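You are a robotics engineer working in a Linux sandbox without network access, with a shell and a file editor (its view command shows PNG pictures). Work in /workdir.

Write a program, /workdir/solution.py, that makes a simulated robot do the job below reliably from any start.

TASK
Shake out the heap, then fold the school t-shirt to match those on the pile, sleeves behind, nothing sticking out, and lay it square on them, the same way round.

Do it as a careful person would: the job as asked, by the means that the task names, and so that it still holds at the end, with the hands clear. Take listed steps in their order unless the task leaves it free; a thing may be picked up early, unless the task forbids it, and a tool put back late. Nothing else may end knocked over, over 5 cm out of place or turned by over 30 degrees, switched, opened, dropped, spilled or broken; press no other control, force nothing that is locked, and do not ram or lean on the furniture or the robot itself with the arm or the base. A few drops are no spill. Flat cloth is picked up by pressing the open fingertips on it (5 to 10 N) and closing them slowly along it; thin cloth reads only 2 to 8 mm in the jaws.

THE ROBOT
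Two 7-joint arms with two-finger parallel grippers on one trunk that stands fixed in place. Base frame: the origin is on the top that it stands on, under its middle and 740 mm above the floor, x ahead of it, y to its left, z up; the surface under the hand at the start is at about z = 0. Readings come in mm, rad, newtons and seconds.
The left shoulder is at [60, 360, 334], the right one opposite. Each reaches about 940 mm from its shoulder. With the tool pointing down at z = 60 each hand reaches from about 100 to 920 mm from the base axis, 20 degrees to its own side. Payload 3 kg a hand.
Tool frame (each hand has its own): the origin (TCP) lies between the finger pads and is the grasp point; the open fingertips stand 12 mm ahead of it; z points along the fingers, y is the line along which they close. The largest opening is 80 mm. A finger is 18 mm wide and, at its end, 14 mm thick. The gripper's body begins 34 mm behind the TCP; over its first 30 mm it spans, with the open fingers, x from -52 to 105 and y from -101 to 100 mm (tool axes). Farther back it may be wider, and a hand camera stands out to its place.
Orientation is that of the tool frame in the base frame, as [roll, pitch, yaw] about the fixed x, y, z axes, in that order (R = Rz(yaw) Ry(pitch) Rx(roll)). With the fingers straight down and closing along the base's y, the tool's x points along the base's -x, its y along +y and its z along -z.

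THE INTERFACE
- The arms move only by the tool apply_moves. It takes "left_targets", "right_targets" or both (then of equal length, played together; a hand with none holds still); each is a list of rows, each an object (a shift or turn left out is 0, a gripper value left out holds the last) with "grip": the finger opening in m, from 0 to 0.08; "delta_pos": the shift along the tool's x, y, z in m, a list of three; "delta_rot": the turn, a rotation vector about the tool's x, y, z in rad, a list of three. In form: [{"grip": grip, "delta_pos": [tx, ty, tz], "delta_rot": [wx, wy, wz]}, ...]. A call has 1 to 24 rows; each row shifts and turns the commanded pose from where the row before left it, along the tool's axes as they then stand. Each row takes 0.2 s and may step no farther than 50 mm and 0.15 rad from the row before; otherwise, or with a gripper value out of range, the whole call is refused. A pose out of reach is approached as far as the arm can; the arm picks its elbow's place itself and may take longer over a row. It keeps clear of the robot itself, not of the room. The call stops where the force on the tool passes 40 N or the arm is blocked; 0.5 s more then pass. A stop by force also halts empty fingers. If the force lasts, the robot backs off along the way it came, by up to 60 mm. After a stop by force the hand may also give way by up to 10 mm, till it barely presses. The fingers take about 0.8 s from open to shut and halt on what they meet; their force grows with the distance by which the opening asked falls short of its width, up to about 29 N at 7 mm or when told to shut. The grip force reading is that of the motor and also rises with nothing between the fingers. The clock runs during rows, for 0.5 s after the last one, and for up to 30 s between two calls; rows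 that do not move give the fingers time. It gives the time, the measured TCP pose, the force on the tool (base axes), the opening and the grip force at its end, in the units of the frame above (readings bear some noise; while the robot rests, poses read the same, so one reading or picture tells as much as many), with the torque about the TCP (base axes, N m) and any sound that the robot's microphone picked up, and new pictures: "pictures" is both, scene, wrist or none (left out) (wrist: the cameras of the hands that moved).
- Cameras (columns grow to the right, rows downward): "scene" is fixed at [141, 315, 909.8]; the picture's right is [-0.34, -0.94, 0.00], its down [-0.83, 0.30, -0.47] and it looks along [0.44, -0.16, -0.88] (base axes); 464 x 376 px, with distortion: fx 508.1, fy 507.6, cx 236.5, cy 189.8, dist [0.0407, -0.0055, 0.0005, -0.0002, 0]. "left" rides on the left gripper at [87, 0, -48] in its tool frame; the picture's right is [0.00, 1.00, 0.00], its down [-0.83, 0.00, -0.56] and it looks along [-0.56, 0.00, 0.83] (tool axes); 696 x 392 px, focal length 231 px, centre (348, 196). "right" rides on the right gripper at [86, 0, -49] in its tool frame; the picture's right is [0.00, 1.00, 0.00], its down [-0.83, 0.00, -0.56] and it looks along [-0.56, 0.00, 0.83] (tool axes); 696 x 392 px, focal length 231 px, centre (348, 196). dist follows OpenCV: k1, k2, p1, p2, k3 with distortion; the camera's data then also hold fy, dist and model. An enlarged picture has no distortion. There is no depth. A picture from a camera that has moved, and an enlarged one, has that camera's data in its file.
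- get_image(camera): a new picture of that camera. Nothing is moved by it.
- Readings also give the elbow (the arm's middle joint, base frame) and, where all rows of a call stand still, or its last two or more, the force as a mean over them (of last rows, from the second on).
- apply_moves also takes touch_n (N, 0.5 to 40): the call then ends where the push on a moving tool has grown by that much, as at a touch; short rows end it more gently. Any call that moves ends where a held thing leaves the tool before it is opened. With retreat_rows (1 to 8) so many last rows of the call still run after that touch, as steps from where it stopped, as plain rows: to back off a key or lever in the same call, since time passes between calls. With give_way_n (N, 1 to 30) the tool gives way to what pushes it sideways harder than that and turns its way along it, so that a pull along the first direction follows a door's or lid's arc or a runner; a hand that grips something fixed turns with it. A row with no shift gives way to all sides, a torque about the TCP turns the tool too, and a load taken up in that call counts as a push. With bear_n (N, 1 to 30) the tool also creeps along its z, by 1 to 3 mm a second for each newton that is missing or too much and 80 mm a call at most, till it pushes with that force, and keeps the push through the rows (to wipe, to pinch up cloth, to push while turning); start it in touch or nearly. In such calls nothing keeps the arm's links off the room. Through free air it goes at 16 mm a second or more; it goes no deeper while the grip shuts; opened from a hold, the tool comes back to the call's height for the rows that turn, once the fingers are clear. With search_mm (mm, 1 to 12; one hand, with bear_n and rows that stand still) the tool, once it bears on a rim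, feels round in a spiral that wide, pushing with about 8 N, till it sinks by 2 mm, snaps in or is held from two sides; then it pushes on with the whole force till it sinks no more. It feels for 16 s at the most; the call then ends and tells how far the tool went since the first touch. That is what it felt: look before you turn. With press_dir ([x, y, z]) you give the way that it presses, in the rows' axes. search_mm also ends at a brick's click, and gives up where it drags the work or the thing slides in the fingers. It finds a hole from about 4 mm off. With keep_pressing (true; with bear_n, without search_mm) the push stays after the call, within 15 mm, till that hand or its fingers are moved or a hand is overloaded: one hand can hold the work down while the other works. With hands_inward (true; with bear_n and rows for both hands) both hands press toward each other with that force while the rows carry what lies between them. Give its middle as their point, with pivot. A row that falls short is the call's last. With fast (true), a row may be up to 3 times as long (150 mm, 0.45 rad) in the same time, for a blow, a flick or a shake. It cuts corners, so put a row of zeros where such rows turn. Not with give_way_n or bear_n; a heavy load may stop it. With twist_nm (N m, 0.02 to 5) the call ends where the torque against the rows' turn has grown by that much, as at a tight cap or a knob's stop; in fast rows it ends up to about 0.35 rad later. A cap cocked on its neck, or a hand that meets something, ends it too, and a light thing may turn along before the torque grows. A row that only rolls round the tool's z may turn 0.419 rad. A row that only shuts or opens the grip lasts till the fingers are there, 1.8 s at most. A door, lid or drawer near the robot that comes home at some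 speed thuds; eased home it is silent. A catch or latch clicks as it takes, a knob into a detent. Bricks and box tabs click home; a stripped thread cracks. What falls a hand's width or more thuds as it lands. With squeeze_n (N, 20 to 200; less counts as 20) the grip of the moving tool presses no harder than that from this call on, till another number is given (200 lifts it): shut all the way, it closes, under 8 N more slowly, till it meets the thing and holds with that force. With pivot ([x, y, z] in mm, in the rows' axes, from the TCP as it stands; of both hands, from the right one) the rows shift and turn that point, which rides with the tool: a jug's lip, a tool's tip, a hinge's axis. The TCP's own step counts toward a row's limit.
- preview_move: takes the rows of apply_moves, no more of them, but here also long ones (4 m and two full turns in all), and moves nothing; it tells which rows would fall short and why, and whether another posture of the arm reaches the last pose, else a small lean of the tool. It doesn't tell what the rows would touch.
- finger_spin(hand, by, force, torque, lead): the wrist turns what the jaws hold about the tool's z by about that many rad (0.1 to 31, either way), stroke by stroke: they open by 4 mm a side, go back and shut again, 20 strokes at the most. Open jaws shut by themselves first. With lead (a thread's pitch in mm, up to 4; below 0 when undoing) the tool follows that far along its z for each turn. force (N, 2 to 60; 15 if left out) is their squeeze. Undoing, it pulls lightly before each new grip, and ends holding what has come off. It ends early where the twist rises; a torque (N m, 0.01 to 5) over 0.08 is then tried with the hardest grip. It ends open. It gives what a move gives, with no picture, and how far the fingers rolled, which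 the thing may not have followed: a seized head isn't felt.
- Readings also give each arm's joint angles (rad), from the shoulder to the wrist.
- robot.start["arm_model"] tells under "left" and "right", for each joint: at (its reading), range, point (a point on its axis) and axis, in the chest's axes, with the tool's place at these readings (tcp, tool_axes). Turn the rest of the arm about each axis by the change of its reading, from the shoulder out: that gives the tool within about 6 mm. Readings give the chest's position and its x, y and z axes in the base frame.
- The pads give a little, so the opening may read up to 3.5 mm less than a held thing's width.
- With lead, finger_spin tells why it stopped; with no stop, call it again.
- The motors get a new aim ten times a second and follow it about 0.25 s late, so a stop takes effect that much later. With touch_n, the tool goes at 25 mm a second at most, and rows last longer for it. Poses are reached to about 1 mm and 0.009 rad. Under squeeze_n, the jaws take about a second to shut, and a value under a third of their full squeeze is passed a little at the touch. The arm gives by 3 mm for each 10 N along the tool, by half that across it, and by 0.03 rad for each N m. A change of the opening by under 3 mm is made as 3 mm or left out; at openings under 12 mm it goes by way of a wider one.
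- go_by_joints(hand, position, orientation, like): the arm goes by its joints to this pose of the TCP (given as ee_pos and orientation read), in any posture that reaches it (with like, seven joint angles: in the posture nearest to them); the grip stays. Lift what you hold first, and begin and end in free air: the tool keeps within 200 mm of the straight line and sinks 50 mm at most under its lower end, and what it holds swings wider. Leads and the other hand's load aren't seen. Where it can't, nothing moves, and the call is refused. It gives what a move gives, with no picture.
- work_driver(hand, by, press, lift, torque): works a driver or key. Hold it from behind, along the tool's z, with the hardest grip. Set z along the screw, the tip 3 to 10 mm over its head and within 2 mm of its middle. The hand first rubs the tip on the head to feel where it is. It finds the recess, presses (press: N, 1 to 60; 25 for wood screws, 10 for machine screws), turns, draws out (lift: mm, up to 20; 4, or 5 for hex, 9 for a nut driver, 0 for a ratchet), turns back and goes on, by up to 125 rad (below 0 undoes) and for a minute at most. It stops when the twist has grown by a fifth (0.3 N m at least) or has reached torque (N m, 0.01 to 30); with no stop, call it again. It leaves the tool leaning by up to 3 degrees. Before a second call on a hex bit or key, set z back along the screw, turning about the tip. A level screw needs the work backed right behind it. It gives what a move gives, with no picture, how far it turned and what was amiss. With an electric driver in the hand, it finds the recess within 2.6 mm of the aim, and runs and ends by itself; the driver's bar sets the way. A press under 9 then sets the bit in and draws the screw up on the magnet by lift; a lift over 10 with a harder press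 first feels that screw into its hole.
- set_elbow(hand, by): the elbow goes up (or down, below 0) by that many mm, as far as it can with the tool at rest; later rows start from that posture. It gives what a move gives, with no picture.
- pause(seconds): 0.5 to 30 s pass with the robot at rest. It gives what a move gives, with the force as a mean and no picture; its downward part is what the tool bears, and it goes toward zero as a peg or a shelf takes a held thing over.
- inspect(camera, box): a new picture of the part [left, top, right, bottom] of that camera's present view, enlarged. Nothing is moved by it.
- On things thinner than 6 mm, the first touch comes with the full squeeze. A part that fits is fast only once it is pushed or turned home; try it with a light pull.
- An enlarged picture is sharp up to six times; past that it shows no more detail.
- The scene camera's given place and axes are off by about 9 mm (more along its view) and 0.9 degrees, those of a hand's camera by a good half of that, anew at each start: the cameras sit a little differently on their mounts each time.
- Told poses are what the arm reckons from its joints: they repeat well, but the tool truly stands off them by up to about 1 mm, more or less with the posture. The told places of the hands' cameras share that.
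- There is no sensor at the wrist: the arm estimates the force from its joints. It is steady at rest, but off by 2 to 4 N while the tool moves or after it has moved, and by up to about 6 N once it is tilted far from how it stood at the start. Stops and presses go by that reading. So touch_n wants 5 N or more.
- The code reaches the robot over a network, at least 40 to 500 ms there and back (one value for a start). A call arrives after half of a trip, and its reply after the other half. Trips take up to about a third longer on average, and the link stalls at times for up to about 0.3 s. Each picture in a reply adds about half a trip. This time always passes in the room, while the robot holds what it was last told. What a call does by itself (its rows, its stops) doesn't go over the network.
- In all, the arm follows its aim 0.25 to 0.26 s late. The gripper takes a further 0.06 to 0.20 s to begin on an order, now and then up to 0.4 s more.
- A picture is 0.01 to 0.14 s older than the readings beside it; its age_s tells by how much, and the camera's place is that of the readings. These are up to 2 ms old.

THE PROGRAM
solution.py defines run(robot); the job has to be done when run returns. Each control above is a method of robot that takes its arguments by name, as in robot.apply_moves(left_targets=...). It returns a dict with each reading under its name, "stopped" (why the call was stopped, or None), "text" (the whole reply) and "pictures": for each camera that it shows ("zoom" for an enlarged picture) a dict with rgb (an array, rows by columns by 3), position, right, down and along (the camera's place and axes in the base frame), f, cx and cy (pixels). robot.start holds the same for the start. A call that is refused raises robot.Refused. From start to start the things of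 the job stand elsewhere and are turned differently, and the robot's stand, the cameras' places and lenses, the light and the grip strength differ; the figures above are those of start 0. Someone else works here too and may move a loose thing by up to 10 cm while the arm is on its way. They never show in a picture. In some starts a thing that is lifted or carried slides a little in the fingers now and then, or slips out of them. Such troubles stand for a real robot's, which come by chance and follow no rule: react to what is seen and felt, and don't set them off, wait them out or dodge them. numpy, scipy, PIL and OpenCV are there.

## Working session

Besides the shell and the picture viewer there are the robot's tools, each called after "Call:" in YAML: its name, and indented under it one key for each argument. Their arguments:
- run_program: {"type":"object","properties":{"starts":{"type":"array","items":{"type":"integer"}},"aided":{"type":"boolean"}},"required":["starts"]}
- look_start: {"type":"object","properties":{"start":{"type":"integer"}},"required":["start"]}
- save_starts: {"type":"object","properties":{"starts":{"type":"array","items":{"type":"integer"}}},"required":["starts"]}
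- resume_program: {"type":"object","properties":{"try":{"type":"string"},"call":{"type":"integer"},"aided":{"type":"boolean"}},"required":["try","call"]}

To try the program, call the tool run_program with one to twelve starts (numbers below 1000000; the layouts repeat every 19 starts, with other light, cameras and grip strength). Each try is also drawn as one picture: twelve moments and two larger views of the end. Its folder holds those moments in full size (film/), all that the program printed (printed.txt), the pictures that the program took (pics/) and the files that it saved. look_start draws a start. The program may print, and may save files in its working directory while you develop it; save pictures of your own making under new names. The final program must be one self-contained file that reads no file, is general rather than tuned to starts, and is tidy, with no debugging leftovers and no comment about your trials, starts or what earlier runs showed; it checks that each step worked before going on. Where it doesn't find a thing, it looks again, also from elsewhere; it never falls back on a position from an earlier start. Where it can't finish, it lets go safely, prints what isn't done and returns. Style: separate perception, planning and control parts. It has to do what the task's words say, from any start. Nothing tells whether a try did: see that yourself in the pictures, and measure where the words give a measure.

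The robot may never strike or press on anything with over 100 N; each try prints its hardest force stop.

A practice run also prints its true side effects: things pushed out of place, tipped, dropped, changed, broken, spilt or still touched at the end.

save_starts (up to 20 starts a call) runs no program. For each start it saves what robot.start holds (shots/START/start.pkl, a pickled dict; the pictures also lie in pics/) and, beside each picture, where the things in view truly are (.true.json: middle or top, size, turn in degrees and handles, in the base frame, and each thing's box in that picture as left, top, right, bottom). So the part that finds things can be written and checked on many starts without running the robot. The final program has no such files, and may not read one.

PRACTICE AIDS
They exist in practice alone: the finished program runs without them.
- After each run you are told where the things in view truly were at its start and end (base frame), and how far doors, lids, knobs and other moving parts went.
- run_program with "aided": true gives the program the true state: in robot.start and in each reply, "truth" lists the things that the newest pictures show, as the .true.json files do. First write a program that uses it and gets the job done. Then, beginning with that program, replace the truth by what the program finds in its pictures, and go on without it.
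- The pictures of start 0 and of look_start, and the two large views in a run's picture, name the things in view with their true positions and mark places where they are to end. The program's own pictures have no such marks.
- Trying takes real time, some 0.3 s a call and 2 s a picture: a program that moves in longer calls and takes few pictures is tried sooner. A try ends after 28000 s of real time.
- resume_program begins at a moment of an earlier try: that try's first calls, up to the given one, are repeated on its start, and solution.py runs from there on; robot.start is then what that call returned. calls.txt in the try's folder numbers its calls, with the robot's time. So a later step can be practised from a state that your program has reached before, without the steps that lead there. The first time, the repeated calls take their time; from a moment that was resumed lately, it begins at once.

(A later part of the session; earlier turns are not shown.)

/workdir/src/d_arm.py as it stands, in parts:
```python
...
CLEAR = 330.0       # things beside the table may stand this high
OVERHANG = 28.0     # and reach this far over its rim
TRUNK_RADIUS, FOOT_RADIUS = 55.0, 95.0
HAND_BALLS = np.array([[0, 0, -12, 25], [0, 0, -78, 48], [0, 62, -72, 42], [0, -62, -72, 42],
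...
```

```bash
cd /workdir && cat src/e_plan.py src/f_fold.py
```

```text
# An action gives each working hand its key poses: over the cloth, down on it, shut on it,
# the way that it carries the cloth, and last its pose after letting go.

HANG_ONE = 570.0                        # height at which the shirt hangs free from one point
DROP_SPREAD, DROP_HEM = 385.0, 425.0    # how far it hangs down between two points, and from its hem
SWEET_SPOT = np.array([400.0, 0.0])     # where both hands work most easily
SIDES = (1, -1)                         # left and right


@dataclass
class Grip:
    """Where the fingers are to meet, and the heading in which the outer one scoops."""
    point: np.ndarray
    inward: float
    leeway: float = 0.8
    opening: float = 40.0
    height: float = TOUCH

    def starts(self):
        """The ways to take it, as (cost, first three key poses)."""
        for offset, flip in itertools.product(self.leeway * np.array([0, -0.5, 0.5, -1, 1]), (0, np.pi)):
            closing = self.inward + offset
            yaw, open_at = closing - np.pi / 2 + flip, self.point - unit(closing) * self.opening / 2
            yield 14 * abs(offset), [pose(open_at, HOVER, yaw), pose(open_at, self.height, yaw), pose(self.point, self.height, yaw)]


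def edge_grip(point, direction, depth=26.0, **more):
    return Grip(point + depth * unit(direction), direction, **more)


def side_grip(frame, point, side, **more):
    """A grip straight in from the left or right edge of cloth that lies along a frame."""
    return edge_grip(frame.world(point), frame.angle - side * np.pi / 2, **more)


def risen(key):
    return key + [0, 0, HOVER - 20, 0, 0]


def best_plan(plans):
    return max(filter(None, plans), key=lambda plan: plan[0], default=None)


def places(room, footprint, angles, pinches=(), count=60):
    """Frames in which a footprint lies free and given (hand, point)s are in easy reach, best first."""
    ticks = np.arange(-300, 301, 15)
    shifts = np.stack(np.meshgrid(ticks, ticks), -1).reshape(-1, 2)
    found = []
    for cost, angle in angles:
        turned = Frame(np.zeros(2), angle)
        origins = SWEET_SPOT + shifts - turned.world(np.mean(footprint, 0))
        spare = room.free(origins[:, None] + turned.world(footprint)).min(-1)
        for hand, point in pinches:
            points = origins + turned.world(point)
            spare = np.min([spare, room.arms[hand].radius(points) - 275, room.free(points) - 45,
                            -room.table.distance(points) - 75], 0)
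        merit = np.minimum(spare, 25) - cost - 0.03 * norm(shifts)
        found += [(merit[k], Frame(origins[k], angle)) for k in np.argsort(-merit)[:150]]
    frames = []
    for _, frame in sorted(found, key=lambda pair: -pair[0]):
        if all(norm(frame.origin - f.origin) + 200 * abs(frame.angle - f.angle) > 22 for f in frames):
            frames.append(frame)
            yield frame
            if len(frames) == count:
                return


def around(angle, most=0.6):
    return [(25 * abs(offset), angle + offset) for offset in np.arange(-most, most + 0.01, 0.15)]


def plan_trail(room, grip):
    """Lift the shirt by one point, so that it hangs out, and lay it down in a long trail."""
    footprint = [(x, y) for x in (0, -130, -260, -390, -500) for y in (-85, 85)]
    plans = []
    for hand, toward in itertools.product(HANDS, SIDES):
        if not 275 < room.arms[hand].radius(grip.point) < 780:
            continue
        pinches = list(zip(HANDS[::toward], [(0, 0), (-470, 0)]))
        for frame in places(room, footprint, around(toward * np.pi / 2), pinches, count=8):
            start, end = frame.world([-HANG_ONE + 20, 0]), frame.origin
            options = []
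            for cost, keys in grip.starts():
                lifted = pose((2 * grip.point + SWEET_SPOT) / 3, 300, keys[0][3])
                for yaw in wrap(frame.angle + np.arange(4) * np.pi / 2, keys[0][3]):
                    way = [lifted, pose((start + SWEET_SPOT) / 2, HANG_ONE, yaw), pose(start, HANG_ONE - 20, yaw), pose(end, 28, yaw)]
                    options.append((cost + 2 * abs(yaw - keys[0][3]), keys + way + [risen(way[-1])]))
            plans.append(room.choose({hand: options}))
            if plans[-1]:
                break
    return best_plan(plans)


def lay_keys(frame, across, yaw, drop):
    """One hand's way from where the shirt hangs free to where it is laid; the lower end is dragged a little."""
    keys = [pose(frame.world([x, across]), z, yaw) for x, z in ((-drop - 40, drop + 35), (-drop + 60, drop - 45), (0, 24))]
    return keys + [risen(keys[-1])]


def plan_hang(room, grips, frame, width, drop):
    """Lift the shirt by two points, the first ending on the frame's left, and lay it in that frame."""
    span, middle = grips[0].point - grips[1].point, (grips[0].point + grips[1].point) / 2
    hang = frame.world([-0.7 * drop, 0])
    plans = []
    for hands in (HANDS, HANDS[::-1]):
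        natural = -np.pi / 2 + np.pi * (hands != HANDS)
        first, last = wrap(heading(span) + natural), wrap(frame.angle + np.pi / 2 + natural)
        if max(abs(first), abs(last)) > 2.1:
            continue
        turn, options = last - first, {}
        for hand, grip, side in zip(hands, grips, SIDES):
            options[hand] = []
            for cost, keys in grip.starts():
                carried = keys[0][3] + turn
                for extra in [0.0] + [wrap(frame.angle + flip - carried) for flip in (0, np.pi)]:
                    way = [pose(middle + (hang - middle) * t + side * unit(heading(span) + turn * t) * norm(span) / 2,
                                z, keys[0][3] + (turn + extra) * t)
                           for t, z in ((0, 110), (0.3, 270), (0.65, 400), (1, drop + 60))]
                    way += lay_keys(frame, side * width / 2, carried + extra, drop)
                    options[hand].append((cost + 3 * abs(extra), keys + way))
        plan = room.choose(options)
        plans.append(plan and (plan[0] - 4 * abs(turn), plan[1]))
    return best_plan(plans)


def plan_spread(room, grips):
    """Hang the shirt from two points and lay it out away from the robot; gives the action and its frame."""
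    footprint = [(20, 230), (20, -230), (-160, 170), (-160, -170), (-310, 165), (-310, -165), (-340, 0)]
    pinches = [("left", (-290, 140)), ("right", (-290, -140)), ("left", (0, 225)), ("right", (0, -225))]
    width = max(norm(grips[0].point - grips[1].point), 440)
    for frame in places(room, footprint, around(0.0), pinches, count=10):
        plan = best_plan(plan_hang(room, pair, frame, width, DROP_SPREAD) for pair in (grips, grips[::-1]))
        if plan:
            return plan[1], frame
    return None


def plan_lay(room, holding, frame, width, drop):
    """The way down for a shirt that hangs from both hands, as near to the frame as they can."""
    across = frame.local([holding[hand][:2] for hand in HANDS])[:, 1]
    sides = np.sign(across - across.mean())
    for back, narrower in sorted(itertools.product((0, 15, 30, 60, 100), (0, 30, 80, 150)), key=sum):
        nearer = Frame(frame.world([-back, 0]), frame.angle)
        plan = room.choose({hand: [(0.0, [holding[hand]] + lay_keys(nearer, side * (width - narrower) / 2, holding[hand][3], drop))]
                            for hand, side in zip(HANDS, sides)})
        if plan:
            return plan[1]
    raise Trouble("no room to lay the shirt down")


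def plan_look(room, point, height=440.0, hands=HANDS):
    """Poses from which one hand's camera looks down on a point while the other arm keeps away."""
    plans = []
    for hand in hands:
        arm = room.arms[hand]
        key = arm.at(arm.azimuth(point), np.clip(arm.radius(point) + 40, 300, 720), height, 0.45)
        plan = room.choose({hand: [(0.1 * abs(arm.radius(point) - 480), [key, key])]})
        plans.append(plan and (plan[0], hand, key))
    if not any(plans):
        raise Trouble("no pose to look from")
    _, hand, key = best_plan(plans)
    return hand, {hand: key}


# The shirt is folded face down, hem away from the robot: first each side onto the back,
# then the collar end onto the hem, which turns the front up.

HEM_GRIP = 14.0         # how far from the hem the shirt is taken to be laid flat
FLAT_OUTLINE = [(x, side * y) for side in SIDES for x, y in
                ((0, 160), (-130, 160), (-250, 185), (-320, 195), (-380, 150), (-430, 60))]
TRAIL_LENGTH = 170.0    # a towed packet turns about a point this far behind the grip


def hem_grips(shirt):
    """Grips on the side seams right by the hem, the left one first."""
    corners = [shirt.corner(side) for side in SIDES]
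    backs = [HEM_GRIP - min(corner[0], 0) for corner in corners]
    return [side_grip(shirt.hem, (-back, side * max(shirt.reach(side, back + 6), abs(corner[1]))), side, depth=24, leeway=0.6)
            for side, corner, back in zip(SIDES, corners, backs)]


def arc(key, end, rise, roundness=1.0):
    """Key poses that carry an edge over a fold and set it down at the end point."""
    t = np.linspace(0, 1, 9)[1:, None]
    share = roundness * (1 - np.cos(np.pi * t)) / 2 + (1 - roundness) * t
    keys = key + np.r_[end - key[:3], 0, 0] * share + np.sin(np.pi * t) * [0, 0, rise, 0, 0]
    return [*keys, risen(keys[-1])]


def plan_side_fold(room, hem, side, corner, sleeve, line):
    """Fold one side onto the back, by a point near the hem and by the sleeve.

    The line gives the fold's distance from the shirt's axis at these two points.
    """
    grips = [[(0.0, side_grip(hem, corner, side, depth=24, leeway=0.3, opening=36))], []]
    for depth in np.arange(26, max(abs(sleeve[1]) - 170, 27), 18):
        grips[1].append((0.2 * (depth - 26), side_grip(hem, sleeve, side, depth=depth, leeway=np.pi / 2, opening=36)))
    ways = [[], []]
    for choices, fold, way in zip(grips, line, ways):
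        for extra, grip in choices:
            back, out = hem.local(grip.point)
            end = np.r_[hem.world([back, 2 * side * fold - out]), 25]
            rise = 0.42 * norm(end[:2] - grip.point)
            way += [(cost / 2 + extra, keys + arc(keys[2], end, rise)) for cost, keys in grip.starts()]
    return best_plan(room.choose(dict(zip(hands, ways)), 15) for hands in (HANDS, HANDS[::-1]))


def plan_half_fold(room, hem, length, wanted):
    """Turn the collar end of the strip over onto the hem end, so that the packet has the wanted length."""
    take, plans = 46.0, []
    travel = 2 * (wanted - take) + 12
    for drag in (0, 20, 40, 65, 90):
        ways = []
        for side in SIDES:
            grip = Grip(hem.world([take - length, side * 72]), hem.angle, leeway=0.2, opening=44, height=TOUCH + 3)
            start = hem.world([take - length - drag, side * 72])
            end = np.r_[start + travel * unit(hem.angle), 34]
            ways.append([(cost + drag / 10, keys + [pose(start, 30, keys[2][3])] + arc(pose(start, 30, keys[2][3]), end, 0.42 * travel, 0.6))
                         for cost, keys in grip.starts()])
        plans += [room.choose(dict(zip(hands, ways))) for hands in (HANDS, HANDS[::-1])]
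    return best_plan(plans)


def folding_place(room):
    """The frame for the hem of the flat shirt that leaves the hands most room for all three folds."""
    pinches = [("left", (0, 135)), ("right", (0, -135)), ("left", (-378, 72)), ("right", (-378, -72))]
    rated = []
    for hem in places(room, FLAT_OUTLINE, around(0.0, 0.3), pinches, count=24):
        grips = [side_grip(hem, (-HEM_GRIP, side * 156), side, depth=24, leeway=0.6) for side in SIDES]
        plans = [plan_side_fold(room, hem, side, (-20, side * 156), (-310, side * 230), (90, 90)) for side in SIDES]
        plans += [plan_half_fold(room, hem, 425, 220), plan_hang(room, grips, Frame(hem.world([-HEM_GRIP, 0]), hem.angle), 264, DROP_HEM)]
        if all(plans):
            rated.append((min(plan[0] for plan in plans) + 0.1 * sum(plan[0] for plan in plans) - 10 * abs(hem.angle), hem))
    if not rated:
        raise Trouble("no room on the table to fold the shirt")
    return best_plan(rated)[1]


def plan_flat(room, shirt, place):
    """Lay the shirt out by its hem: face down at the folding place, or else turned so that it can be next."""
    grips = hem_grips(shirt)[::-1 if shirt.face() > 0 else 1]
    width = norm(grips[0].point - grips[1].point)
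    orders = [grips] if shirt.face() else [grips, grips[::-1]]
    for back, shift in ((0, 0), (10, 0), (10, 20), (10, -20), (25, 0)):
        frame = Frame(place.world([-HEM_GRIP - back, shift]), place.angle)
        plan = best_plan(plan_hang(room, pair, frame, width, DROP_HEM) for pair in orders)
        if plan:
            return plan[1], frame
    target = Frame(place.world([-HEM_GRIP, 0]), place.angle)
    angles = [(10 * abs(offset), place.angle + side * (np.pi / 2 + offset)) for side in SIDES for offset in (-0.3, -0.15, 0)]
    for frame in places(room, FLAT_OUTLINE, angles, [(hand, (0, side * 135)) for hand in HANDS for side in SIDES], count=30):
        for order in SIDES:
            laid = [side_grip(frame, (0, side * 156), side, depth=24, leeway=0.6) for side in SIDES][::order]
            plan = plan_hang(room, grips[::order], frame, width, DROP_HEM)
            if plan and plan_hang(room, laid, target, width, DROP_HEM):
                return plan[1], frame
    return None


def tow_path(start, goal, hold, handles):
    """The way of the grip, and the packet's heading along it, from one frame of the packet to another.

    The packet trails like a cart, so the way follows from a smooth curve for its pivot.
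    """
    trail = heading([-8, 0] - hold)
    ends = [frame.world(hold + TRAIL_LENGTH * unit(trail)) for frame in (start, goal)]
    pulls = [-norm(ends[1] - ends[0]) * h * unit(frame.angle + trail) for frame, h in zip((start, goal), handles)]
    control = np.array([ends[0], ends[0] + pulls[0], ends[1] - pulls[1], ends[1]])
    t = np.linspace(0, 1, 25)[:, None]
    pivot = np.hstack([(1 - t) ** 3, 3 * t * (1 - t) ** 2, 3 * t * t * (1 - t), t ** 3]) @ control
    behind = np.unwrap(heading(-np.hstack([(1 - t) ** 2, 2 * t * (1 - t), t * t]) @ np.diff(control, axis=0)))
    way = pivot - TRAIL_LENGTH * unit(behind)
    steering = np.abs(wrap(heading(-np.diff(way, axis=0)) - behind[1:]))
    return way, behind - behind[0] + start.angle, (steering * np.linspace(0.75, 1, len(steering))).max()


def plan_tow(room, packet):
    """Take the packet by a side edge near its fold, and draw it over the table and up onto the pile."""
    side = np.sign(packet.frame.local(room.pile.frame.origin)[1])
    edge = np.array([50 - packet.size[0] / 2, side * packet.size[1] / 2])
    grip = side_grip(packet.frame, edge, side, depth=30, leeway=0.2, opening=56, height=TOUCH + 8)
    hold = packet.frame.local(grip.point)
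    ways = [tow_path(packet.frame, room.pile.frame, hold + [0, side * 2], handles)
            for handles in itertools.product((0.15, 0.22, 0.33, 0.45), (0.33, 0.45, 0.6))]
    options = []
    for way, angles, steering in sorted(ways, key=lambda way: way[2])[:4]:
        to_go = np.r_[np.cumsum(norm(np.diff(way, axis=0))[::-1])[::-1], 0]
        heights = np.minimum(np.interp(room.pile.distance(way), [20, 115], [PILE_TOP + 75, 34]),
                             np.interp(to_go, [0, 70], [PILE_TOP + 27, PILE_TOP + 75]))
        for cost, keys in grip.starts():
            towed = [pose(point, z, keys[2][3] + angle - angles[0]) for point, z, angle in zip(way, heights, angles)]
            options.append((cost + 40 * steering, keys + towed + [risen(towed[-1])]))
    return best_plan(room.choose({hand: options}) for hand in HANDS)
```

```bash
cd /workdir && cat src/g_control.py src/h_job.py dev/hooks.py; cat mk.sh
```

```text
# ------------------------------------------------------------------- control

class Hands:
    """Moves the two hands and checks what comes of it."""

    def __init__(self, robot, room):
        self.robot, self.room, self.reading = robot, room, robot.start

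    def send(self, control, **arguments):
        try:
            self.reading = getattr(self.robot, control)(**arguments)
        except self.robot.Refused as refusal:
            raise Trouble(f"refused: {refusal}") from refusal
        return self.reading

    def placed(self, hand):
        turn = Rotation.from_euler("xyz", self.reading[hand + "_orientation"]).as_matrix()
        return np.array(self.reading[hand + "_ee_pos"], float), turn

    def pose(self, hand):
        position, turn = self.placed(hand)
        azimuth = self.room.arms[hand].azimuth(position)
        lean = np.arctan2(-turn[:2, 2] @ unit(azimuth), -turn[2, 2])
        upright = Rotation.from_rotvec(-lean * np.r_[unit(azimuth + np.pi / 2), 0]).as_matrix() @ turn
        return np.r_[position, heading(-upright[:, 0]), lean]

    def poses(self):
        return {hand: self.pose(hand) for hand in HANDS}

    def width(self, hand):
        return self.reading[hand + "_grip_width"]

    def rows(self, paths, step, turn_step):
        """Rows that take the hands through their key poses together."""
        keys = {}
        for hand, path in paths.items():
            here = self.pose(hand)
            here[3:] = wrap(here[3], path[0][3]), path[0][4]
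            keys[hand] = np.array([here, *path])
        gaps = np.max([np.maximum(norm(np.diff(k[:, :3], axis=0)) / step, np.abs(np.diff(k[:, 3:], axis=0)).max(-1) / turn_step)
                       for k in keys.values()], 0)
        elapsed = np.r_[0, np.cumsum(np.maximum(gaps, 1e-6))]
        ticks = np.linspace(0, elapsed[-1], int(np.ceil(elapsed[-1])) + 1)[1:]
        moves = {}
        for hand, k in keys.items():
            arm = self.room.arms[hand]
            dense = arm.eased(np.stack([np.interp(ticks, elapsed, column) for column in k.T], -1))
            position, turn = self.placed(hand)
            turns = np.concatenate([[turn], arm.rotation(dense)])
            moves[hand] = (turns, np.diff([position, *dense[:, :3]], axis=0),
                           Rotation.from_matrix(turns[:-1].transpose(0, 2, 1) @ turns[1:]).as_rotvec())
        parts = np.ceil(np.max([norm(move[2]) for move in moves.values()], 0) / 0.145 + 1e-9).astype(int)
        return {hand: [{"delta_pos": list(shift @ start @ Rotation.from_rotvec(spin * k / n).as_matrix() / n / 1000),
                        "delta_rot": list(spin / n)}
                       for start, shift, spin, n in zip(*move, parts) for k in range(n)]
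                for hand, move in moves.items()}

    def follow(self, paths, step=45.0, opening=None):
        """Go through the key poses, and check that the hands arrive."""
        rows = self.rows(paths, step, 0.13)
        for hand, width in (opening or {}).items():
            rows[hand][0]["grip"] = width / 1000
        for first in range(0, len(next(iter(rows.values()))), 24):
            reply = self.send("apply_moves", **{hand + "_targets": r[first:first + 24] for hand, r in rows.items()})
            if reply["stopped"] or "out of reach" in reply["text"]:
                break
        if any(norm(self.placed(hand)[0] - path[-1][:3]) > 12 for hand, path in paths.items()):
            raise Trouble(reply["stopped"] or "a hand fell short of its way")

    def straighten(self):
        """Bring an arm whose elbow has wandered back into its upright plane."""
        for hand, arm in self.room.arms.items():
            here = self.pose(hand)
            wanted = arm.joints(arm.eased(here))
            off = np.abs(self.reading[hand + "_joint angles"] - wanted)
            if here[2] > HOVER + 60 and (off[2] > 0.8 or off[4] > 1.2):
                angles = Rotation.from_matrix(arm.rotation(arm.eased(here))).as_euler("xyz")
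                try:
                    self.send("go_by_joints", hand=hand, position=list(here[:3]), orientation=list(angles), like=list(wanted))
                except Trouble:
                    pass

    def travel(self, goal, opening=None):
        """Take the empty hands to their poses; a hand without one is parked."""
        goal = {hand: goal.get(hand, self.room.parked(hand)) for hand in HANDS}
        self.follow(self.room.route(self.poses(), goal), opening=opening)
        self.straighten()

    def pinch(self, action, press=6.5):
        """Press the open fingertips on the cloth and draw the outer one in to the inner one."""
        openings = {hand: 2 * norm(keys[2, :2] - keys[1, :2]) for hand, keys in action.items()}
        self.travel({hand: keys[0] for hand, keys in action.items()}, openings)
        self.follow({hand: [keys[1] + [0, 0, 25, 0, 0], keys[1] + [0, 0, 6, 0, 0]] for hand, keys in action.items()})
        rows = {}
        for hand, keys in action.items():
            shift = list((keys[2, :3] - keys[1, :3]) @ self.placed(hand)[1] / 4000)
            closing = [{"grip": openings[hand] * share / 1000, "delta_pos": shift} for share in (0.75, 0.5, 0.25, 0)]
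            rows[hand + "_targets"] = ([{"grip": openings[hand] / 1000}] * 3 + closing
                                       + [{"grip": 0.0, "delta_pos": [1e-5, 0, 0]}] * 2)
        self.send("apply_moves", bear_n=press, **rows)
        self.check_hold(action)

    def check_hold(self, hands):
        if not all(0.8 < self.width(hand) < 25 for hand in hands):
            raise Trouble("no cloth between the fingers")

    def carry(self, paths, step=45.0):
        self.follow(paths, step)
        self.check_hold(paths)

    def shake(self, hands, stroke, times=2):
        """Flick the held shirt to and fro along a vector."""
        rows = {}
        for hand in hands:
            local = np.asarray(stroke) @ self.placed(hand)[1] / 1000
            rows[hand + "_targets"] = [{"delta_pos": list(local * way)} for way in (1, -1) * times + (0, 0)]
        self.send("apply_moves", fast=True, **rows)
        self.check_hold(hands)

    def stretch(self, most):
        """Draw the hands apart till the cloth is taut between them; gives their distance."""
        span = self.placed("left")[0] - self.placed("right")[0]
        count = int(np.clip(np.ceil((most - norm(span)) / 40), 1, 24))
        step = span / norm(span) * max(most - norm(span), 2) / 2000 / count
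        self.send("apply_moves", touch_n=5, **{
            hand + "_targets": [{"delta_pos": list(side * step @ self.placed(hand)[1])}] * count
            for hand, side in zip(HANDS, (1, -1))})
        self.check_hold(HANDS)
        return norm(self.placed("left")[0] - self.placed("right")[0])

    def let_go(self, hands, opening=36.0):
        """Open the fingers and lift them clear."""
        self.send("apply_moves", **{hand + "_targets": [{"grip": opening / 1000}] for hand in hands})
        poses = {hand: self.pose(hand) for hand in hands}
        low = {hand: [here + [0, 0, 25, 0, 0], np.r_[here[:2], max(HOVER, here[2] + 50), here[3:]]]
               for hand, here in poses.items() if here[2] < HOVER - 5}
        if low:
            self.follow(low, 30)

    def picture(self, hand):
        return self.robot.get_image(camera=hand)["pictures"][hand]

    def close_up(self, hand, picture, points, margin=25.0):
        """An enlarged picture of the part of a view that holds these points."""
        corners = np.concatenate([points + margin * unit(k * np.pi / 2) for k in range(4)])
        column, row, _ = project(picture, corners, 0.0)
        rows, columns = picture["rgb"].shape[:2]
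        box = np.clip([column.min(), row.min(), column.max(), row.max()], 0, [columns, rows] * 2)
        return self.robot.inspect(camera=hand, box=[int(v) for v in box])["pictures"]["zoom"]


# ------------------------------------------------------------------- the job

class Job:
    def __init__(self, robot):
        self.room = Room({hand: Arm(robot.start, hand) for hand in HANDS})
        self.hands = Hands(robot, self.room)
        self.where = None       # the middle of the shirt, as last seen or laid
        self.dice = np.random.default_rng(0)

    def survey(self):
        """Find the table, the pile and the heap."""
        room, pictures = self.room, []
        for azimuth in (-0.35, 0.45):
            self.hands.travel({hand: arm.at(azimuth * np.sign(arm.shoulder[1]), 360, 540, 0.5)
                               for hand, arm in room.arms.items()}, dict.fromkeys(HANDS, 80))
            pictures += [self.hands.picture(hand) for hand in HANDS]
        table = find_table(pictures)
        if table is None:
            raise Trouble("the table is not to be seen")
        plan = Map(Frame(np.zeros(2), 0.0), 1000, 3)
        views = [find_patches(picture, plan, 40, lambda points: table.distance(points) < 350) for picture in pictures]
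        piles = [box for box in map(find_pile, views) if box]
        if not piles:
            raise Trouble("the pile is not to be seen")
        room.pile = min(piles, key=lambda box: box.size.prod())
        heaps = [p for view in views for p in view if p.whole and room.pile.distance(p.centre) > 60 and p.area > 15000]
        if not heaps:
            raise Trouble("the heap is not to be seen")
        heap = min(heaps, key=lambda patch: max(table.distance(patch.centre), 0) + patch.area / 1000)
        self.where = heap.centre
        known = table.frame.local([*table.corners(), *(heap.centre + 70 * unit(table.frame.angle + np.arange(4) * np.pi / 2))])
        room.table = Box.between(table.frame, known.min(0), known.max(0))

    def look(self, z=6.0):
        """A close top view of the shirt."""
        room = self.room

        def allowed(points):
            return (room.pile.distance(points) > 22) & (room.table.distance(points) < 120)

        for attempt in range(4):
            hand, goal = plan_look(room, self.where, 440 + 40 * attempt)
            self.hands.travel(goal, dict.fromkeys(HANDS, 80))
            picture = self.hands.picture(hand)
            patches = find_patches(picture, Map(Frame(self.where, 0.0), 900, 3), z, allowed)
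            if not patches:
                self.where = SWEET_SPOT + 150 * unit(attempt * 2.1)
                continue
            off, self.where = norm(patches[0].centre - self.where), patches[0].centre
            if off < 110 and patches[0].whole:
                close = self.hands.close_up(hand, picture, patches[0].ring)
                patches = find_patches(close, Map(Frame(self.where, 0.0), 380), z, allowed)
                if patches:
                    return patches[0]
        raise Trouble("the shirt is not to be seen")

    def trail(self, action):
        """Lift the shirt by one point, shake it out and trail it down on the table."""
        (hand, keys), = action.items()
        self.hands.pinch(action)
        self.hands.carry({hand: keys[3:5]})
        self.hands.shake([hand], [0, 0, -110], 3)
        self.hands.carry({hand: keys[5:6]})
        self.hands.carry({hand: keys[6:7]})
        self.where = (keys[5, :2] + keys[6, :2]) / 2
        self.hands.let_go([hand])

    def spread(self, action, frame, run=450.0, most=570.0):
        """Hang the shirt from two points, pull it taut and lay it out; gives their distance in the cloth."""
        self.hands.pinch(action)
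        self.hands.carry({hand: keys[3:7] for hand, keys in action.items()})
        width = self.hands.stretch(most) - 28
        way = plan_lay(self.room, self.hands.poses(), frame, width, run)
        self.hands.carry({hand: keys[1:2] for hand, keys in way.items()})
        self.hands.carry({hand: keys[2:3] for hand, keys in way.items()})
        self.where = frame.world([-170, 0])
        self.hands.let_go(HANDS)
        return width


# dev hooks
import builtins, pickle, time, traceback, os
np.set_printoptions(precision=1, suppress=True, linewidth=200)
T0=time.time()
def log(*a):
    with open('log.txt','a') as f: builtins.print(*a,file=f)
class Spy:
    def __init__(s,robot): s.r=robot; s.start=robot.start; s.Refused=robot.Refused; s.n=0; s.truth={}; s.note(robot.start)
    def note(s,r):
        for t in r.get('truth') or []:
            k=t['name']
            if k.startswith('folded'): k+=' top' if t['centre'][2]>30 else ' low'
            s.truth['shirt' if 'own_corners' in t else k]=t
    def __getattr__(s,name):
        def f(**kw):
            r=getattr(s.r,name)(**kw); s.n+=1; s.note(r)
            if name not in('get_image','inspect'):
                hs=[h for h in HANDS if h+'_targets' in kw or kw.get('hand')==h]
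                log(f"#{s.n} {name[:5]} {[k for k in kw if 'targets' not in k and k not in('position','orientation','like')] or ''} t={r['time']:.0f}/{time.time()-T0:.0f}",*[f"{h[0]}:{np.round(r[h+'_ee_pos']).astype(int)} F{np.round(r[h+'_wrist_force']).astype(int)} w{r[h+'_grip_width']} q3,5={r[h+'_joint angles'][2]:.1f},{r[h+'_joint angles'][4]:.1f}" for h in hs],(r['stopped'] or '')[:150],*[l[:200] for l in r['text'].split('\n') if 'approach' in l])
            return r
        return f
def keep(name,patch,spy,**more):
    pickle.dump(dict(origin=patch.plan.frame.origin,half=patch.plan.half,step=patch.plan.step,rgb=np.clip(patch.rgb,0,255).astype('u1'),mask=np.packbits(patch.mask),truth=dict(spy.truth),call=spy.n,**more),open(name+'.pkl','wb'))
def resumed(robot,k=16):
    if 'arm_model' not in robot.start:
        st=pickle.load(open(f'/workdir/shots/{k}/start.pkl','rb'))
        for key in ('arm_model','chest axes','chest position'): robot.start[key]=st[key]
    return Spy(robot)
def shirt(spy):
    t=spy.truth.get('shirt')
    if t: log('   shirt',t['own_corners'],'neck',t['neck'],'open',t['lies_open'],'top',t['top_z'],'c',t['centre'],[(k[-3:],v['centre'][:2],v.get('turn')) for k,v in spy.truth.items() if k.startswith('folded')])
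def snap(name,picture,centre,half,z,step=1.0):
    rgb,_=Map(Frame(np.array(centre,float),0.0),half,step).draw(picture,z); cv2.imwrite(name+'.png',np.clip(rgb,0,255).astype('u1')[::-1,::-1,::-1])
#!/bin/bash
cat /workdir/src/*.py "$@" > /workdir/solution.py; python3 -m py_compile /workdir/solution.py
```

```bash
cd /workdir && cat tmp/t4.py; echo ------; cat tmp/t5.py; echo ------; cat dev/fake.py dev/util.py dev/collect.py; echo -----; cat exp/e18.py; ls runs | tail -20; ls exp
```

```text
exec(open('/workdir/dev/vlib.py').read())
import re,sys
def getroom(k):
    l=[l for l in open(f'/workdir/runs/025_start{k}/log.txt') if 'ROOM' in l][0]
    n=[float(x) for x in re.findall(r'-?\d+\.\d*',l.replace('float64',''))]; C=np.array(n[:8]).reshape(4,2)
    st=pickle.load(open(f'/workdir/shots/{k}/start.pkl','rb')); room=Room({h:Arm(st,h) for h in HANDS})
    room.table=Box(Frame(C.mean(0),heading(C[0]-C[1])),np.array([norm(C[0]-C[1]),norm(C[1]-C[2])])); room.pile=Box(Frame(np.array(n[8:10]),n[10]),np.array(n[11:13]))
    return room
def ideal(hem,face):
    class S(Shirt):
        def __post_init__(s):
            pts=np.array([(0,157),(-255,157),(-245,205),(-320,240),(-430,60),(-430,-60),(-320,-240),(-245,-205),(-255,-157),(0,-157),(0,157)],float)
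            s.outline=np.concatenate([np.linspace(a,b,100) for a,b in zip(pts,pts[1:])]); s.length=430
        def face(s): return face
    return S(None,hem,314)
if __name__=='__main__':
  for k in (0,2,3,4,5,6,7,8,9,10,12,13):
    room=getroom(k); t=time.time()
    try: P=folding_place(room)
    except Trouble as e: print(k,e); continue
    out=f"{k} place {P.origin} {P.angle:.2f} free {room.free(P.world(FLAT_OUTLINE)).min():.0f} t{time.time()-t:.1f}"
    sf=[plan_side_fold(room,P,s,(-20,s*156),(-310,s*230),(90,90)) for s in SIDES]; hf=plan_half_fold(room,P,425,220)
    out+=f" folds {[round(x[0]) for x in sf+[hf]]} half {hf[1]['left'][3][:2]}->{hf[1]['left'][-2][:2]}"
    end=(hf[1]['left'][-2][:2]+hf[1]['right'][-2][:2])/2
    tw=plan_tow(room,Box(Frame(end+unit(P.angle)*(55-110),P.angle),np.array([220,190.])))
    out+=f" tow {tw and (round(tw[0]),list(tw[1]),room.arms[list(tw[1])[0]].eased(list(tw[1].values())[0][-2]))}"
    t=time.time(); pf=plan_flat(room,ideal(P,1),P); out+=f" turn {pf and (pf[1].origin,round(pf[1].angle,2))} {time.time()-t:.1f}s"
    pf=plan_flat(room,ideal(P,-1),P); out+=f" relay {pf and (pf[1].origin,)}"
    print(out.replace('array','').replace('np.float64',''),flush=True)
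------
exec(open('/workdir/tmp/t4.py').read().split("if __name__")[0])
import inspect as I
src=open('/workdir/src/d_arm.py').read(); a=src.index('    def slack('); b=src.index('    def gap(')
exec('class R2:\n'+src[a:b].replace('return np.min(gaps, 0)','return np.array(gaps)'))
NAMES='reach trunk footL footR floor rim pilebody piletips'.split()
old=Room.choose
def choose(self,options,enough=25.0):
    for hand,o in options.items():
        costs,paths=map(np.array,zip(*o)); sl,dense=self.path_slack(hand,paths); k=np.argmax(np.minimum(sl,enough)-costs) if sl.max()>0 else sl.argmax()
        g=R2.slack(self,hand,dense[k]); print('    ',hand,round(sl[k]),[(n,round(v.min()),int(v.argmin())//3) for n,v in zip(NAMES,g) if v.min()<15],'lean',dense[k][:7,4].round(2).max())
    r=old(self,options,enough); print('   ->',r and (round(r[0]),round(self.gap(*[self.arms[h].eased(fill_in(r[1][h])) if h in r[1] else self.parked(h) for h in HANDS]).min()))); return r
if __name__=='__main__':
    Room.choose=choose
    room=getroom(int(sys.argv[1])); P=Frame(np.array([float(sys.argv[2]),float(sys.argv[3])]),float(sys.argv[4]))
    for s in SIDES: print('side',s); plan_side_fold(room,P,s,(-20,s*156),(-310,s*230),(90,90))
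    print('half'); plan_half_fold(room,P,425,220)
    print('hang'); plan_hang(room,[side_grip(P,(-HEM_GRIP,s*156),s,depth=24,leeway=0.6) for s in SIDES],Frame(P.world([-HEM_GRIP,0]),P.angle),264,DROP_HEM)
------
# kinematic stand-in for offline checks of planning and control
class Fake:
    class Refused(Exception): pass
    def __init__(s,k=16):
        s.start=pickle.load(open(f'/workdir/shots/{k}/start.pkl','rb')); s.r=dict(s.start); s.r['text']=''; s.A={h:Arm(s.start,h) for h in HANDS}
    def apply_moves(s,**kw):
        r=dict(s.r)
        for h in HANDS:
            rows=kw.get(h+'_targets')
            if rows is None: continue
            assert 1<=len(rows)<=24
            p=np.array(r[h+'_ee_pos'],float); R=Rotation.from_euler('xyz',r[h+'_orientation']).as_matrix(); m=3 if kw.get('fast') else 1
            for row in rows:
                d=np.array(row.get('delta_pos',[0,0,0])); w=np.array(row.get('delta_rot',[0,0,0.])); assert norm(d)<=.05*m and norm(w)<=.15*m,(d,w)
                p=p+R@d*1000; R=R@Rotation.from_rotvec(w).as_matrix()
                if 'grip' in row: r[h+'_grip_width']=max(3,row['grip']*1000)
            r[h+'_ee_pos']=list(p); r[h+'_orientation']=list(Rotation.from_matrix(R).as_euler('xyz')); r[h+'_joint angles']=[0]*7
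        r['time']+=0.5+0.2*max(len(kw.get(h+'_targets',[])) for h in HANDS); s.r=r; return r
import cv2,json,glob,numpy as np,sys,os,pickle,time
np.set_printoptions(precision=1, suppress=True, linewidth=170)
def load(f):
    d=json.load(open(f[:-4]+'.json')); p={k:np.array(v) for k,v in d.items() if k in('position','right','down','along','f','cx','cy')}; p['rgb']=cv2.imread(f)[...,::-1]; return p
def source(): return ''.join(open(f).read() for f in sorted(glob.glob('/workdir/src/*.py')))
def show(rgb): return np.ascontiguousarray(np.clip(rgb,0,255).astype('u1')[::-1,::-1,::-1])
def px(plan,pts):
    c=plan.cells(pts); n=2*plan.half/plan.step
    return np.round(n-c[...,::-1]).astype(np.int32)
def sheet(ims,cols,scale=1,f='/workdir/tmp/m.png'):
    ims=[cv2.resize(i,None,fx=scale,fy=scale,interpolation=cv2.INTER_AREA) for i in ims]
    h=max(i.shape[0] for i in ims); w=max(i.shape[1] for i in ims); out=[]
    for i in ims:
        c=np.zeros((h,w,3),np.uint8); c[:i.shape[0],:i.shape[1]]=i; out.append(c)
    while len(out)%cols: out.append(out[0]*0)
    cv2.imwrite(f,np.vstack([np.hstack(out[i:i+cols]) for i in range(0,len(out),cols)]))
def run(robot):
    spy=Spy(robot); job=Job(spy); room=job.room
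    job.survey(); log('ROOM',room.table.corners().round().tolist(),room.pile,job.where)
    last=None; rng=np.random.default_rng(int(abs(job.where[0]*1000))%9973); tried=[]
    for k in range(8):
        try:
            p=job.look(); t=spy.truth['shirt']; keep(f'v{k:02d}',p,spy,last=last)
            C=np.array(t['own_corners'],float); tips=p.ring[find_tips(p)]
            log('LOOK',k,'area',p.area,'open',t['lies_open'],C.tolist(),len(tips))
            G=lambda q: edge_grip(q,inward(p,q))
            got={}
            for i,c in enumerate(C):
                d=norm(tips-c[:2])
                if d.min()<28 and (norm(C[:,:2]-c[:2])<55).sum()==1: got[i]=tips[d.argmin()]
            D=norm(tips[:,None]-tips[None]); far=[tips[i] for i in np.unravel_index(D.argmax(),D.shape)]
            cand=[]
            if t['lies_open']>0.87 or k==0 or D.max()<330:
                cand=[('rand',[q]) for q in rng.permutation(tips)]
            else:
                if 0 in got and 1 in got: cand.append(('HH',[got[0],got[1]]))
                if 2 in got and 3 in got: cand.append(('SS',[got[2],got[3]]))
                if last and last[0] in('rand','one'): cand.append(('far',far))
                for a,b in((0,2),(1,3)):
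                    if a in got and b in got: cand.append(('HS',[got[a],got[b]]))
                cand+=[('one',[got[i]]) for i in sorted(got)]+[('rand',[q]) for q in rng.permutation(tips)]
                if len(tried)>1 and tried[-1]==tried[-2]==cand[0][0]: cand=cand[1:]
            for kind,pts in cand:
                t0=time.time()
                if len(pts)==2 and norm(pts[0]-pts[1])<230: continue
                plan=plan_trail(room,G(pts[0])) if len(pts)==1 else plan_spread(room,[G(q) for q in pts])
                log('PLAN',kind,np.array(pts).round().tolist(),bool(plan),round(time.time()-t0,1))
                if not plan: continue
                last=[kind,None]; tried.append(kind)
                if len(pts)==1: job.trail(plan[1])
                else: last[1]=job.spread(*plan); log('WIDTH',last)
                break
        except Trouble as e:
            log('TROUBLE',e); last=['trouble',None]
            try: job.hands.let_go(HANDS)
            except Trouble as e: log('TROUBLE2',e)
        except Exception: log(traceback.format_exc()); return
    p=job.look(); keep('v08',p,spy,last=last)
-----
def tow(start,goal,g,trail,L=170,n=24):
    # start, goal: frames of the packet; g: grip in packet frame; trail: heading from the grip to the friction centre
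    rear=[f.world(g+L*unit(trail)) for f in (start,goal)]; d=norm(rear[1]-rear[0]); v=[-d*unit(f.angle+trail) for f in (start,goal)]
    t=np.linspace(0,1,n)[:,None]; c=[rear[0],rear[0]+v[0]/3,rear[1]-v[1]/3,rear[1]]
    p=(1-t)**3*c[0]+3*(1-t)**2*t*c[1]+3*(1-t)*t*t*c[2]+t**3*c[3]; dp=(1-t)**2*(c[1]-c[0])+2*t*(1-t)*(c[2]-c[1])+t*t*(c[3]-c[2])
    a=heading(-dp); return p-L*unit(a),wrap(a-trail)
def run(robot):
    spy=resumed(robot); job=Job(spy); room=job.room; H=job.hands
    room.table=Box.between(Frame(np.zeros(2),0.),[-90,-690],[700,510]); room.pile=pile=Box(Frame(np.array([315,-460.]),np.radians(-7)),np.array([215,180.]))
    F=Frame(np.array([383+110,13.]),0.02); g=np.array([-110+50,-100+25.])
    keys=np.array([pose(F.world([g[0],-100+2]),HOVER,0),pose(F.world([g[0],-100+2]),TOUCH+10,0),pose(F.world([g[0],-100+30]),TOUCH,0)])
    H.pinch({'right':keys},8); shirt(spy)
    p,a=tow(F,pile.frame,g,heading(np.array([-8,0])-g))
    left=np.r_[np.cumsum(norm(np.diff(p,axis=0))[::-1])[::-1],0]; away=pile.distance(p)
    z=np.minimum(np.interp(away,[20,110],[125,34]),np.interp(left,[0,70],[78,125]))
    path=[pose(*k) for k in zip(p,z,a)]; log(np.array(path)*[1,1,1,57.3,1])
    for part in (path[:12],path[12:17],path[17:20],path[20:]):
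        H.carry({'right':part},25); H.picture('right'); shirt(spy)
    H.let_go(['right'],50)
    H.follow({'right':[pose((430,-480),400,-0.2,0.5)]},opening={'right':80})
    snap('o5',H.picture('right'),(315,-460),200,62,0.7); shirt(spy)
025_start13
025_start2
025_start3
025_start4
025_start5
025_start6
025_start7
025_start8
025_start9
026_start35
027_start35
028_start35
029_start35
030_start35
031_start35
032_start35
033_start1
034_start11
035_start17
036_start17
e1.py
e10.py
e11.py
e12.py
e13.py
e14.py
e15.py
e16.py
e17.py
e18.py
e19.py
e2.py
e20.py
e3.py
e4.py
e5.py
e6.py
e7.py
e8.py
e9.py
kin.py
lib.py
```

```bash
cd /workdir && sed -i 's/^OVERHANG = 28.0 /OVERHANG = 22.0 /; s/TRUNK_RADIUS, FOOT_RADIUS = 55.0, 95.0/TRUNK_RADIUS, FOOT_RADIUS = 40.0, 95.0/' src/d_arm.py && cat dev/vlib.py && time python3 tmp/t4.py
```

```text
exec(open('/workdir/dev/util.py').read()); exec(source())
def getv(f):
    d=pickle.load(open(f,'rb')); n=d['rgb'].shape[0]
    p=Patch(Map(Frame(d['origin'],0.0),d['half'],d['step']),d['rgb'].astype('f4'),np.unpackbits(d['mask'])[:n*n].reshape(n,n).astype(bool),True)
    p.d=d; p.C=np.array(d['truth']['shirt']['own_corners'],float) if 'shirt' in d.get('truth',{}) else None; p.name=f.split('runs/')[-1].replace('_start','_').replace('.pkl',''); return p
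def drawv(p,gain=1.4,crop=(60,60)):
    im=show(p.rgb*gain)
    if p.C is not None:
        for k,c in enumerate(p.C):
            q=px(p.plan,c[:2]); cv2.circle(im,tuple(map(int,q)),5,(0,0,255),-1); cv2.putText(im,['H0','H1','S2','S3'][k],(int(q[0])+8,int(q[1])),0,0.7,(0,255,255),2)
    return im
def trim(im,p,a=(110,60),text=''):
    im=np.ascontiguousarray(im[a[0]:-a[0],a[1]:-a[1]]); cv2.putText(im,p.name+' '+text,(5,22),0,0.75,(255,255,255),2); return im
0 place [621.7   0. ] 0.00 free 88 t7.0 folds [15, 15, 14] half [202.7  72. ]->[562.7  72. ] tow (8, ['right'], ([ 244.3, -521.2,   77. ,   -0.1,    0.4])) turn (([ 445. , -191.7]), (-1.57)) 0.3s relay (([607.7,   0. ]),)
2 no room on the table to fold the shirt
3 no room on the table to fold the shirt
4 no room on the table to fold the shirt
5 place [588.8 -37.6] -0.15 free 75 t6.2 folds [15, 10, 5] half [224.9  90.2]->[580.8  36.4] tow (5, ['left'], ([ 278.4, -444.7,   77. ,    3.1,   -0.3])) turn (([ 422.4, -173.8]), (-1.72)) 0.3s relay (([575. , -35.5]),)
6 place [606.7   0. ] 0.00 free 86 t6.0 folds [15, 8, 8] half [207.7  72. ]->[567.7  72. ] tow (15, ['right'], ([ 294.1, -482.8,   77. ,    0.2,    0.3])) turn (([ 415. , -146.7]), (-1.57)) 0.4s relay (([592.7,   0. ]),)
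7 no room on the table to fold the shirt
8 no room on the table to fold the shirt
9 place [603.8 -37.6] -0.15 free 60 t6.8 folds [15, 7, 7] half [220.1  93.2]->[576.   39.4] tow (7, ['right'], ([ 275.9, -428. ,   77. ,    0. ,    0.4])) turn (([ 422.4, -173.8]), (-1.72)) 0.5s relay (([590. , -35.5]),)
10 place [606.7  15. ] 0.00 free 33 t5.6 folds [12, 0, 4] half [207.7  87. ]->[567.7  87. ] tow (10, ['right'], ([ 254.3, -395.8,   77. ,   -0.1,    0.6])) turn (([ 400. , -131.7]), (-1.57)) 0.2s relay (([592.7,  15. ]),)
12 no room on the table to fold the shirt
13 place [591.7   0. ] 0.00 free 34 t4.7 folds [15, 0, -7] half [172.7  72. ]->[532.7  72. ] tow (1, ['right'], ([ 222.4, -407.6,   77. ,   -0.2,    0.7])) turn (([ 400. , -131.7]), (-1.57)) 0.2s relay (([577.7,   0. ]),)
real	1m7.773s
user	1m5.251s
sys	0m1.742s
```

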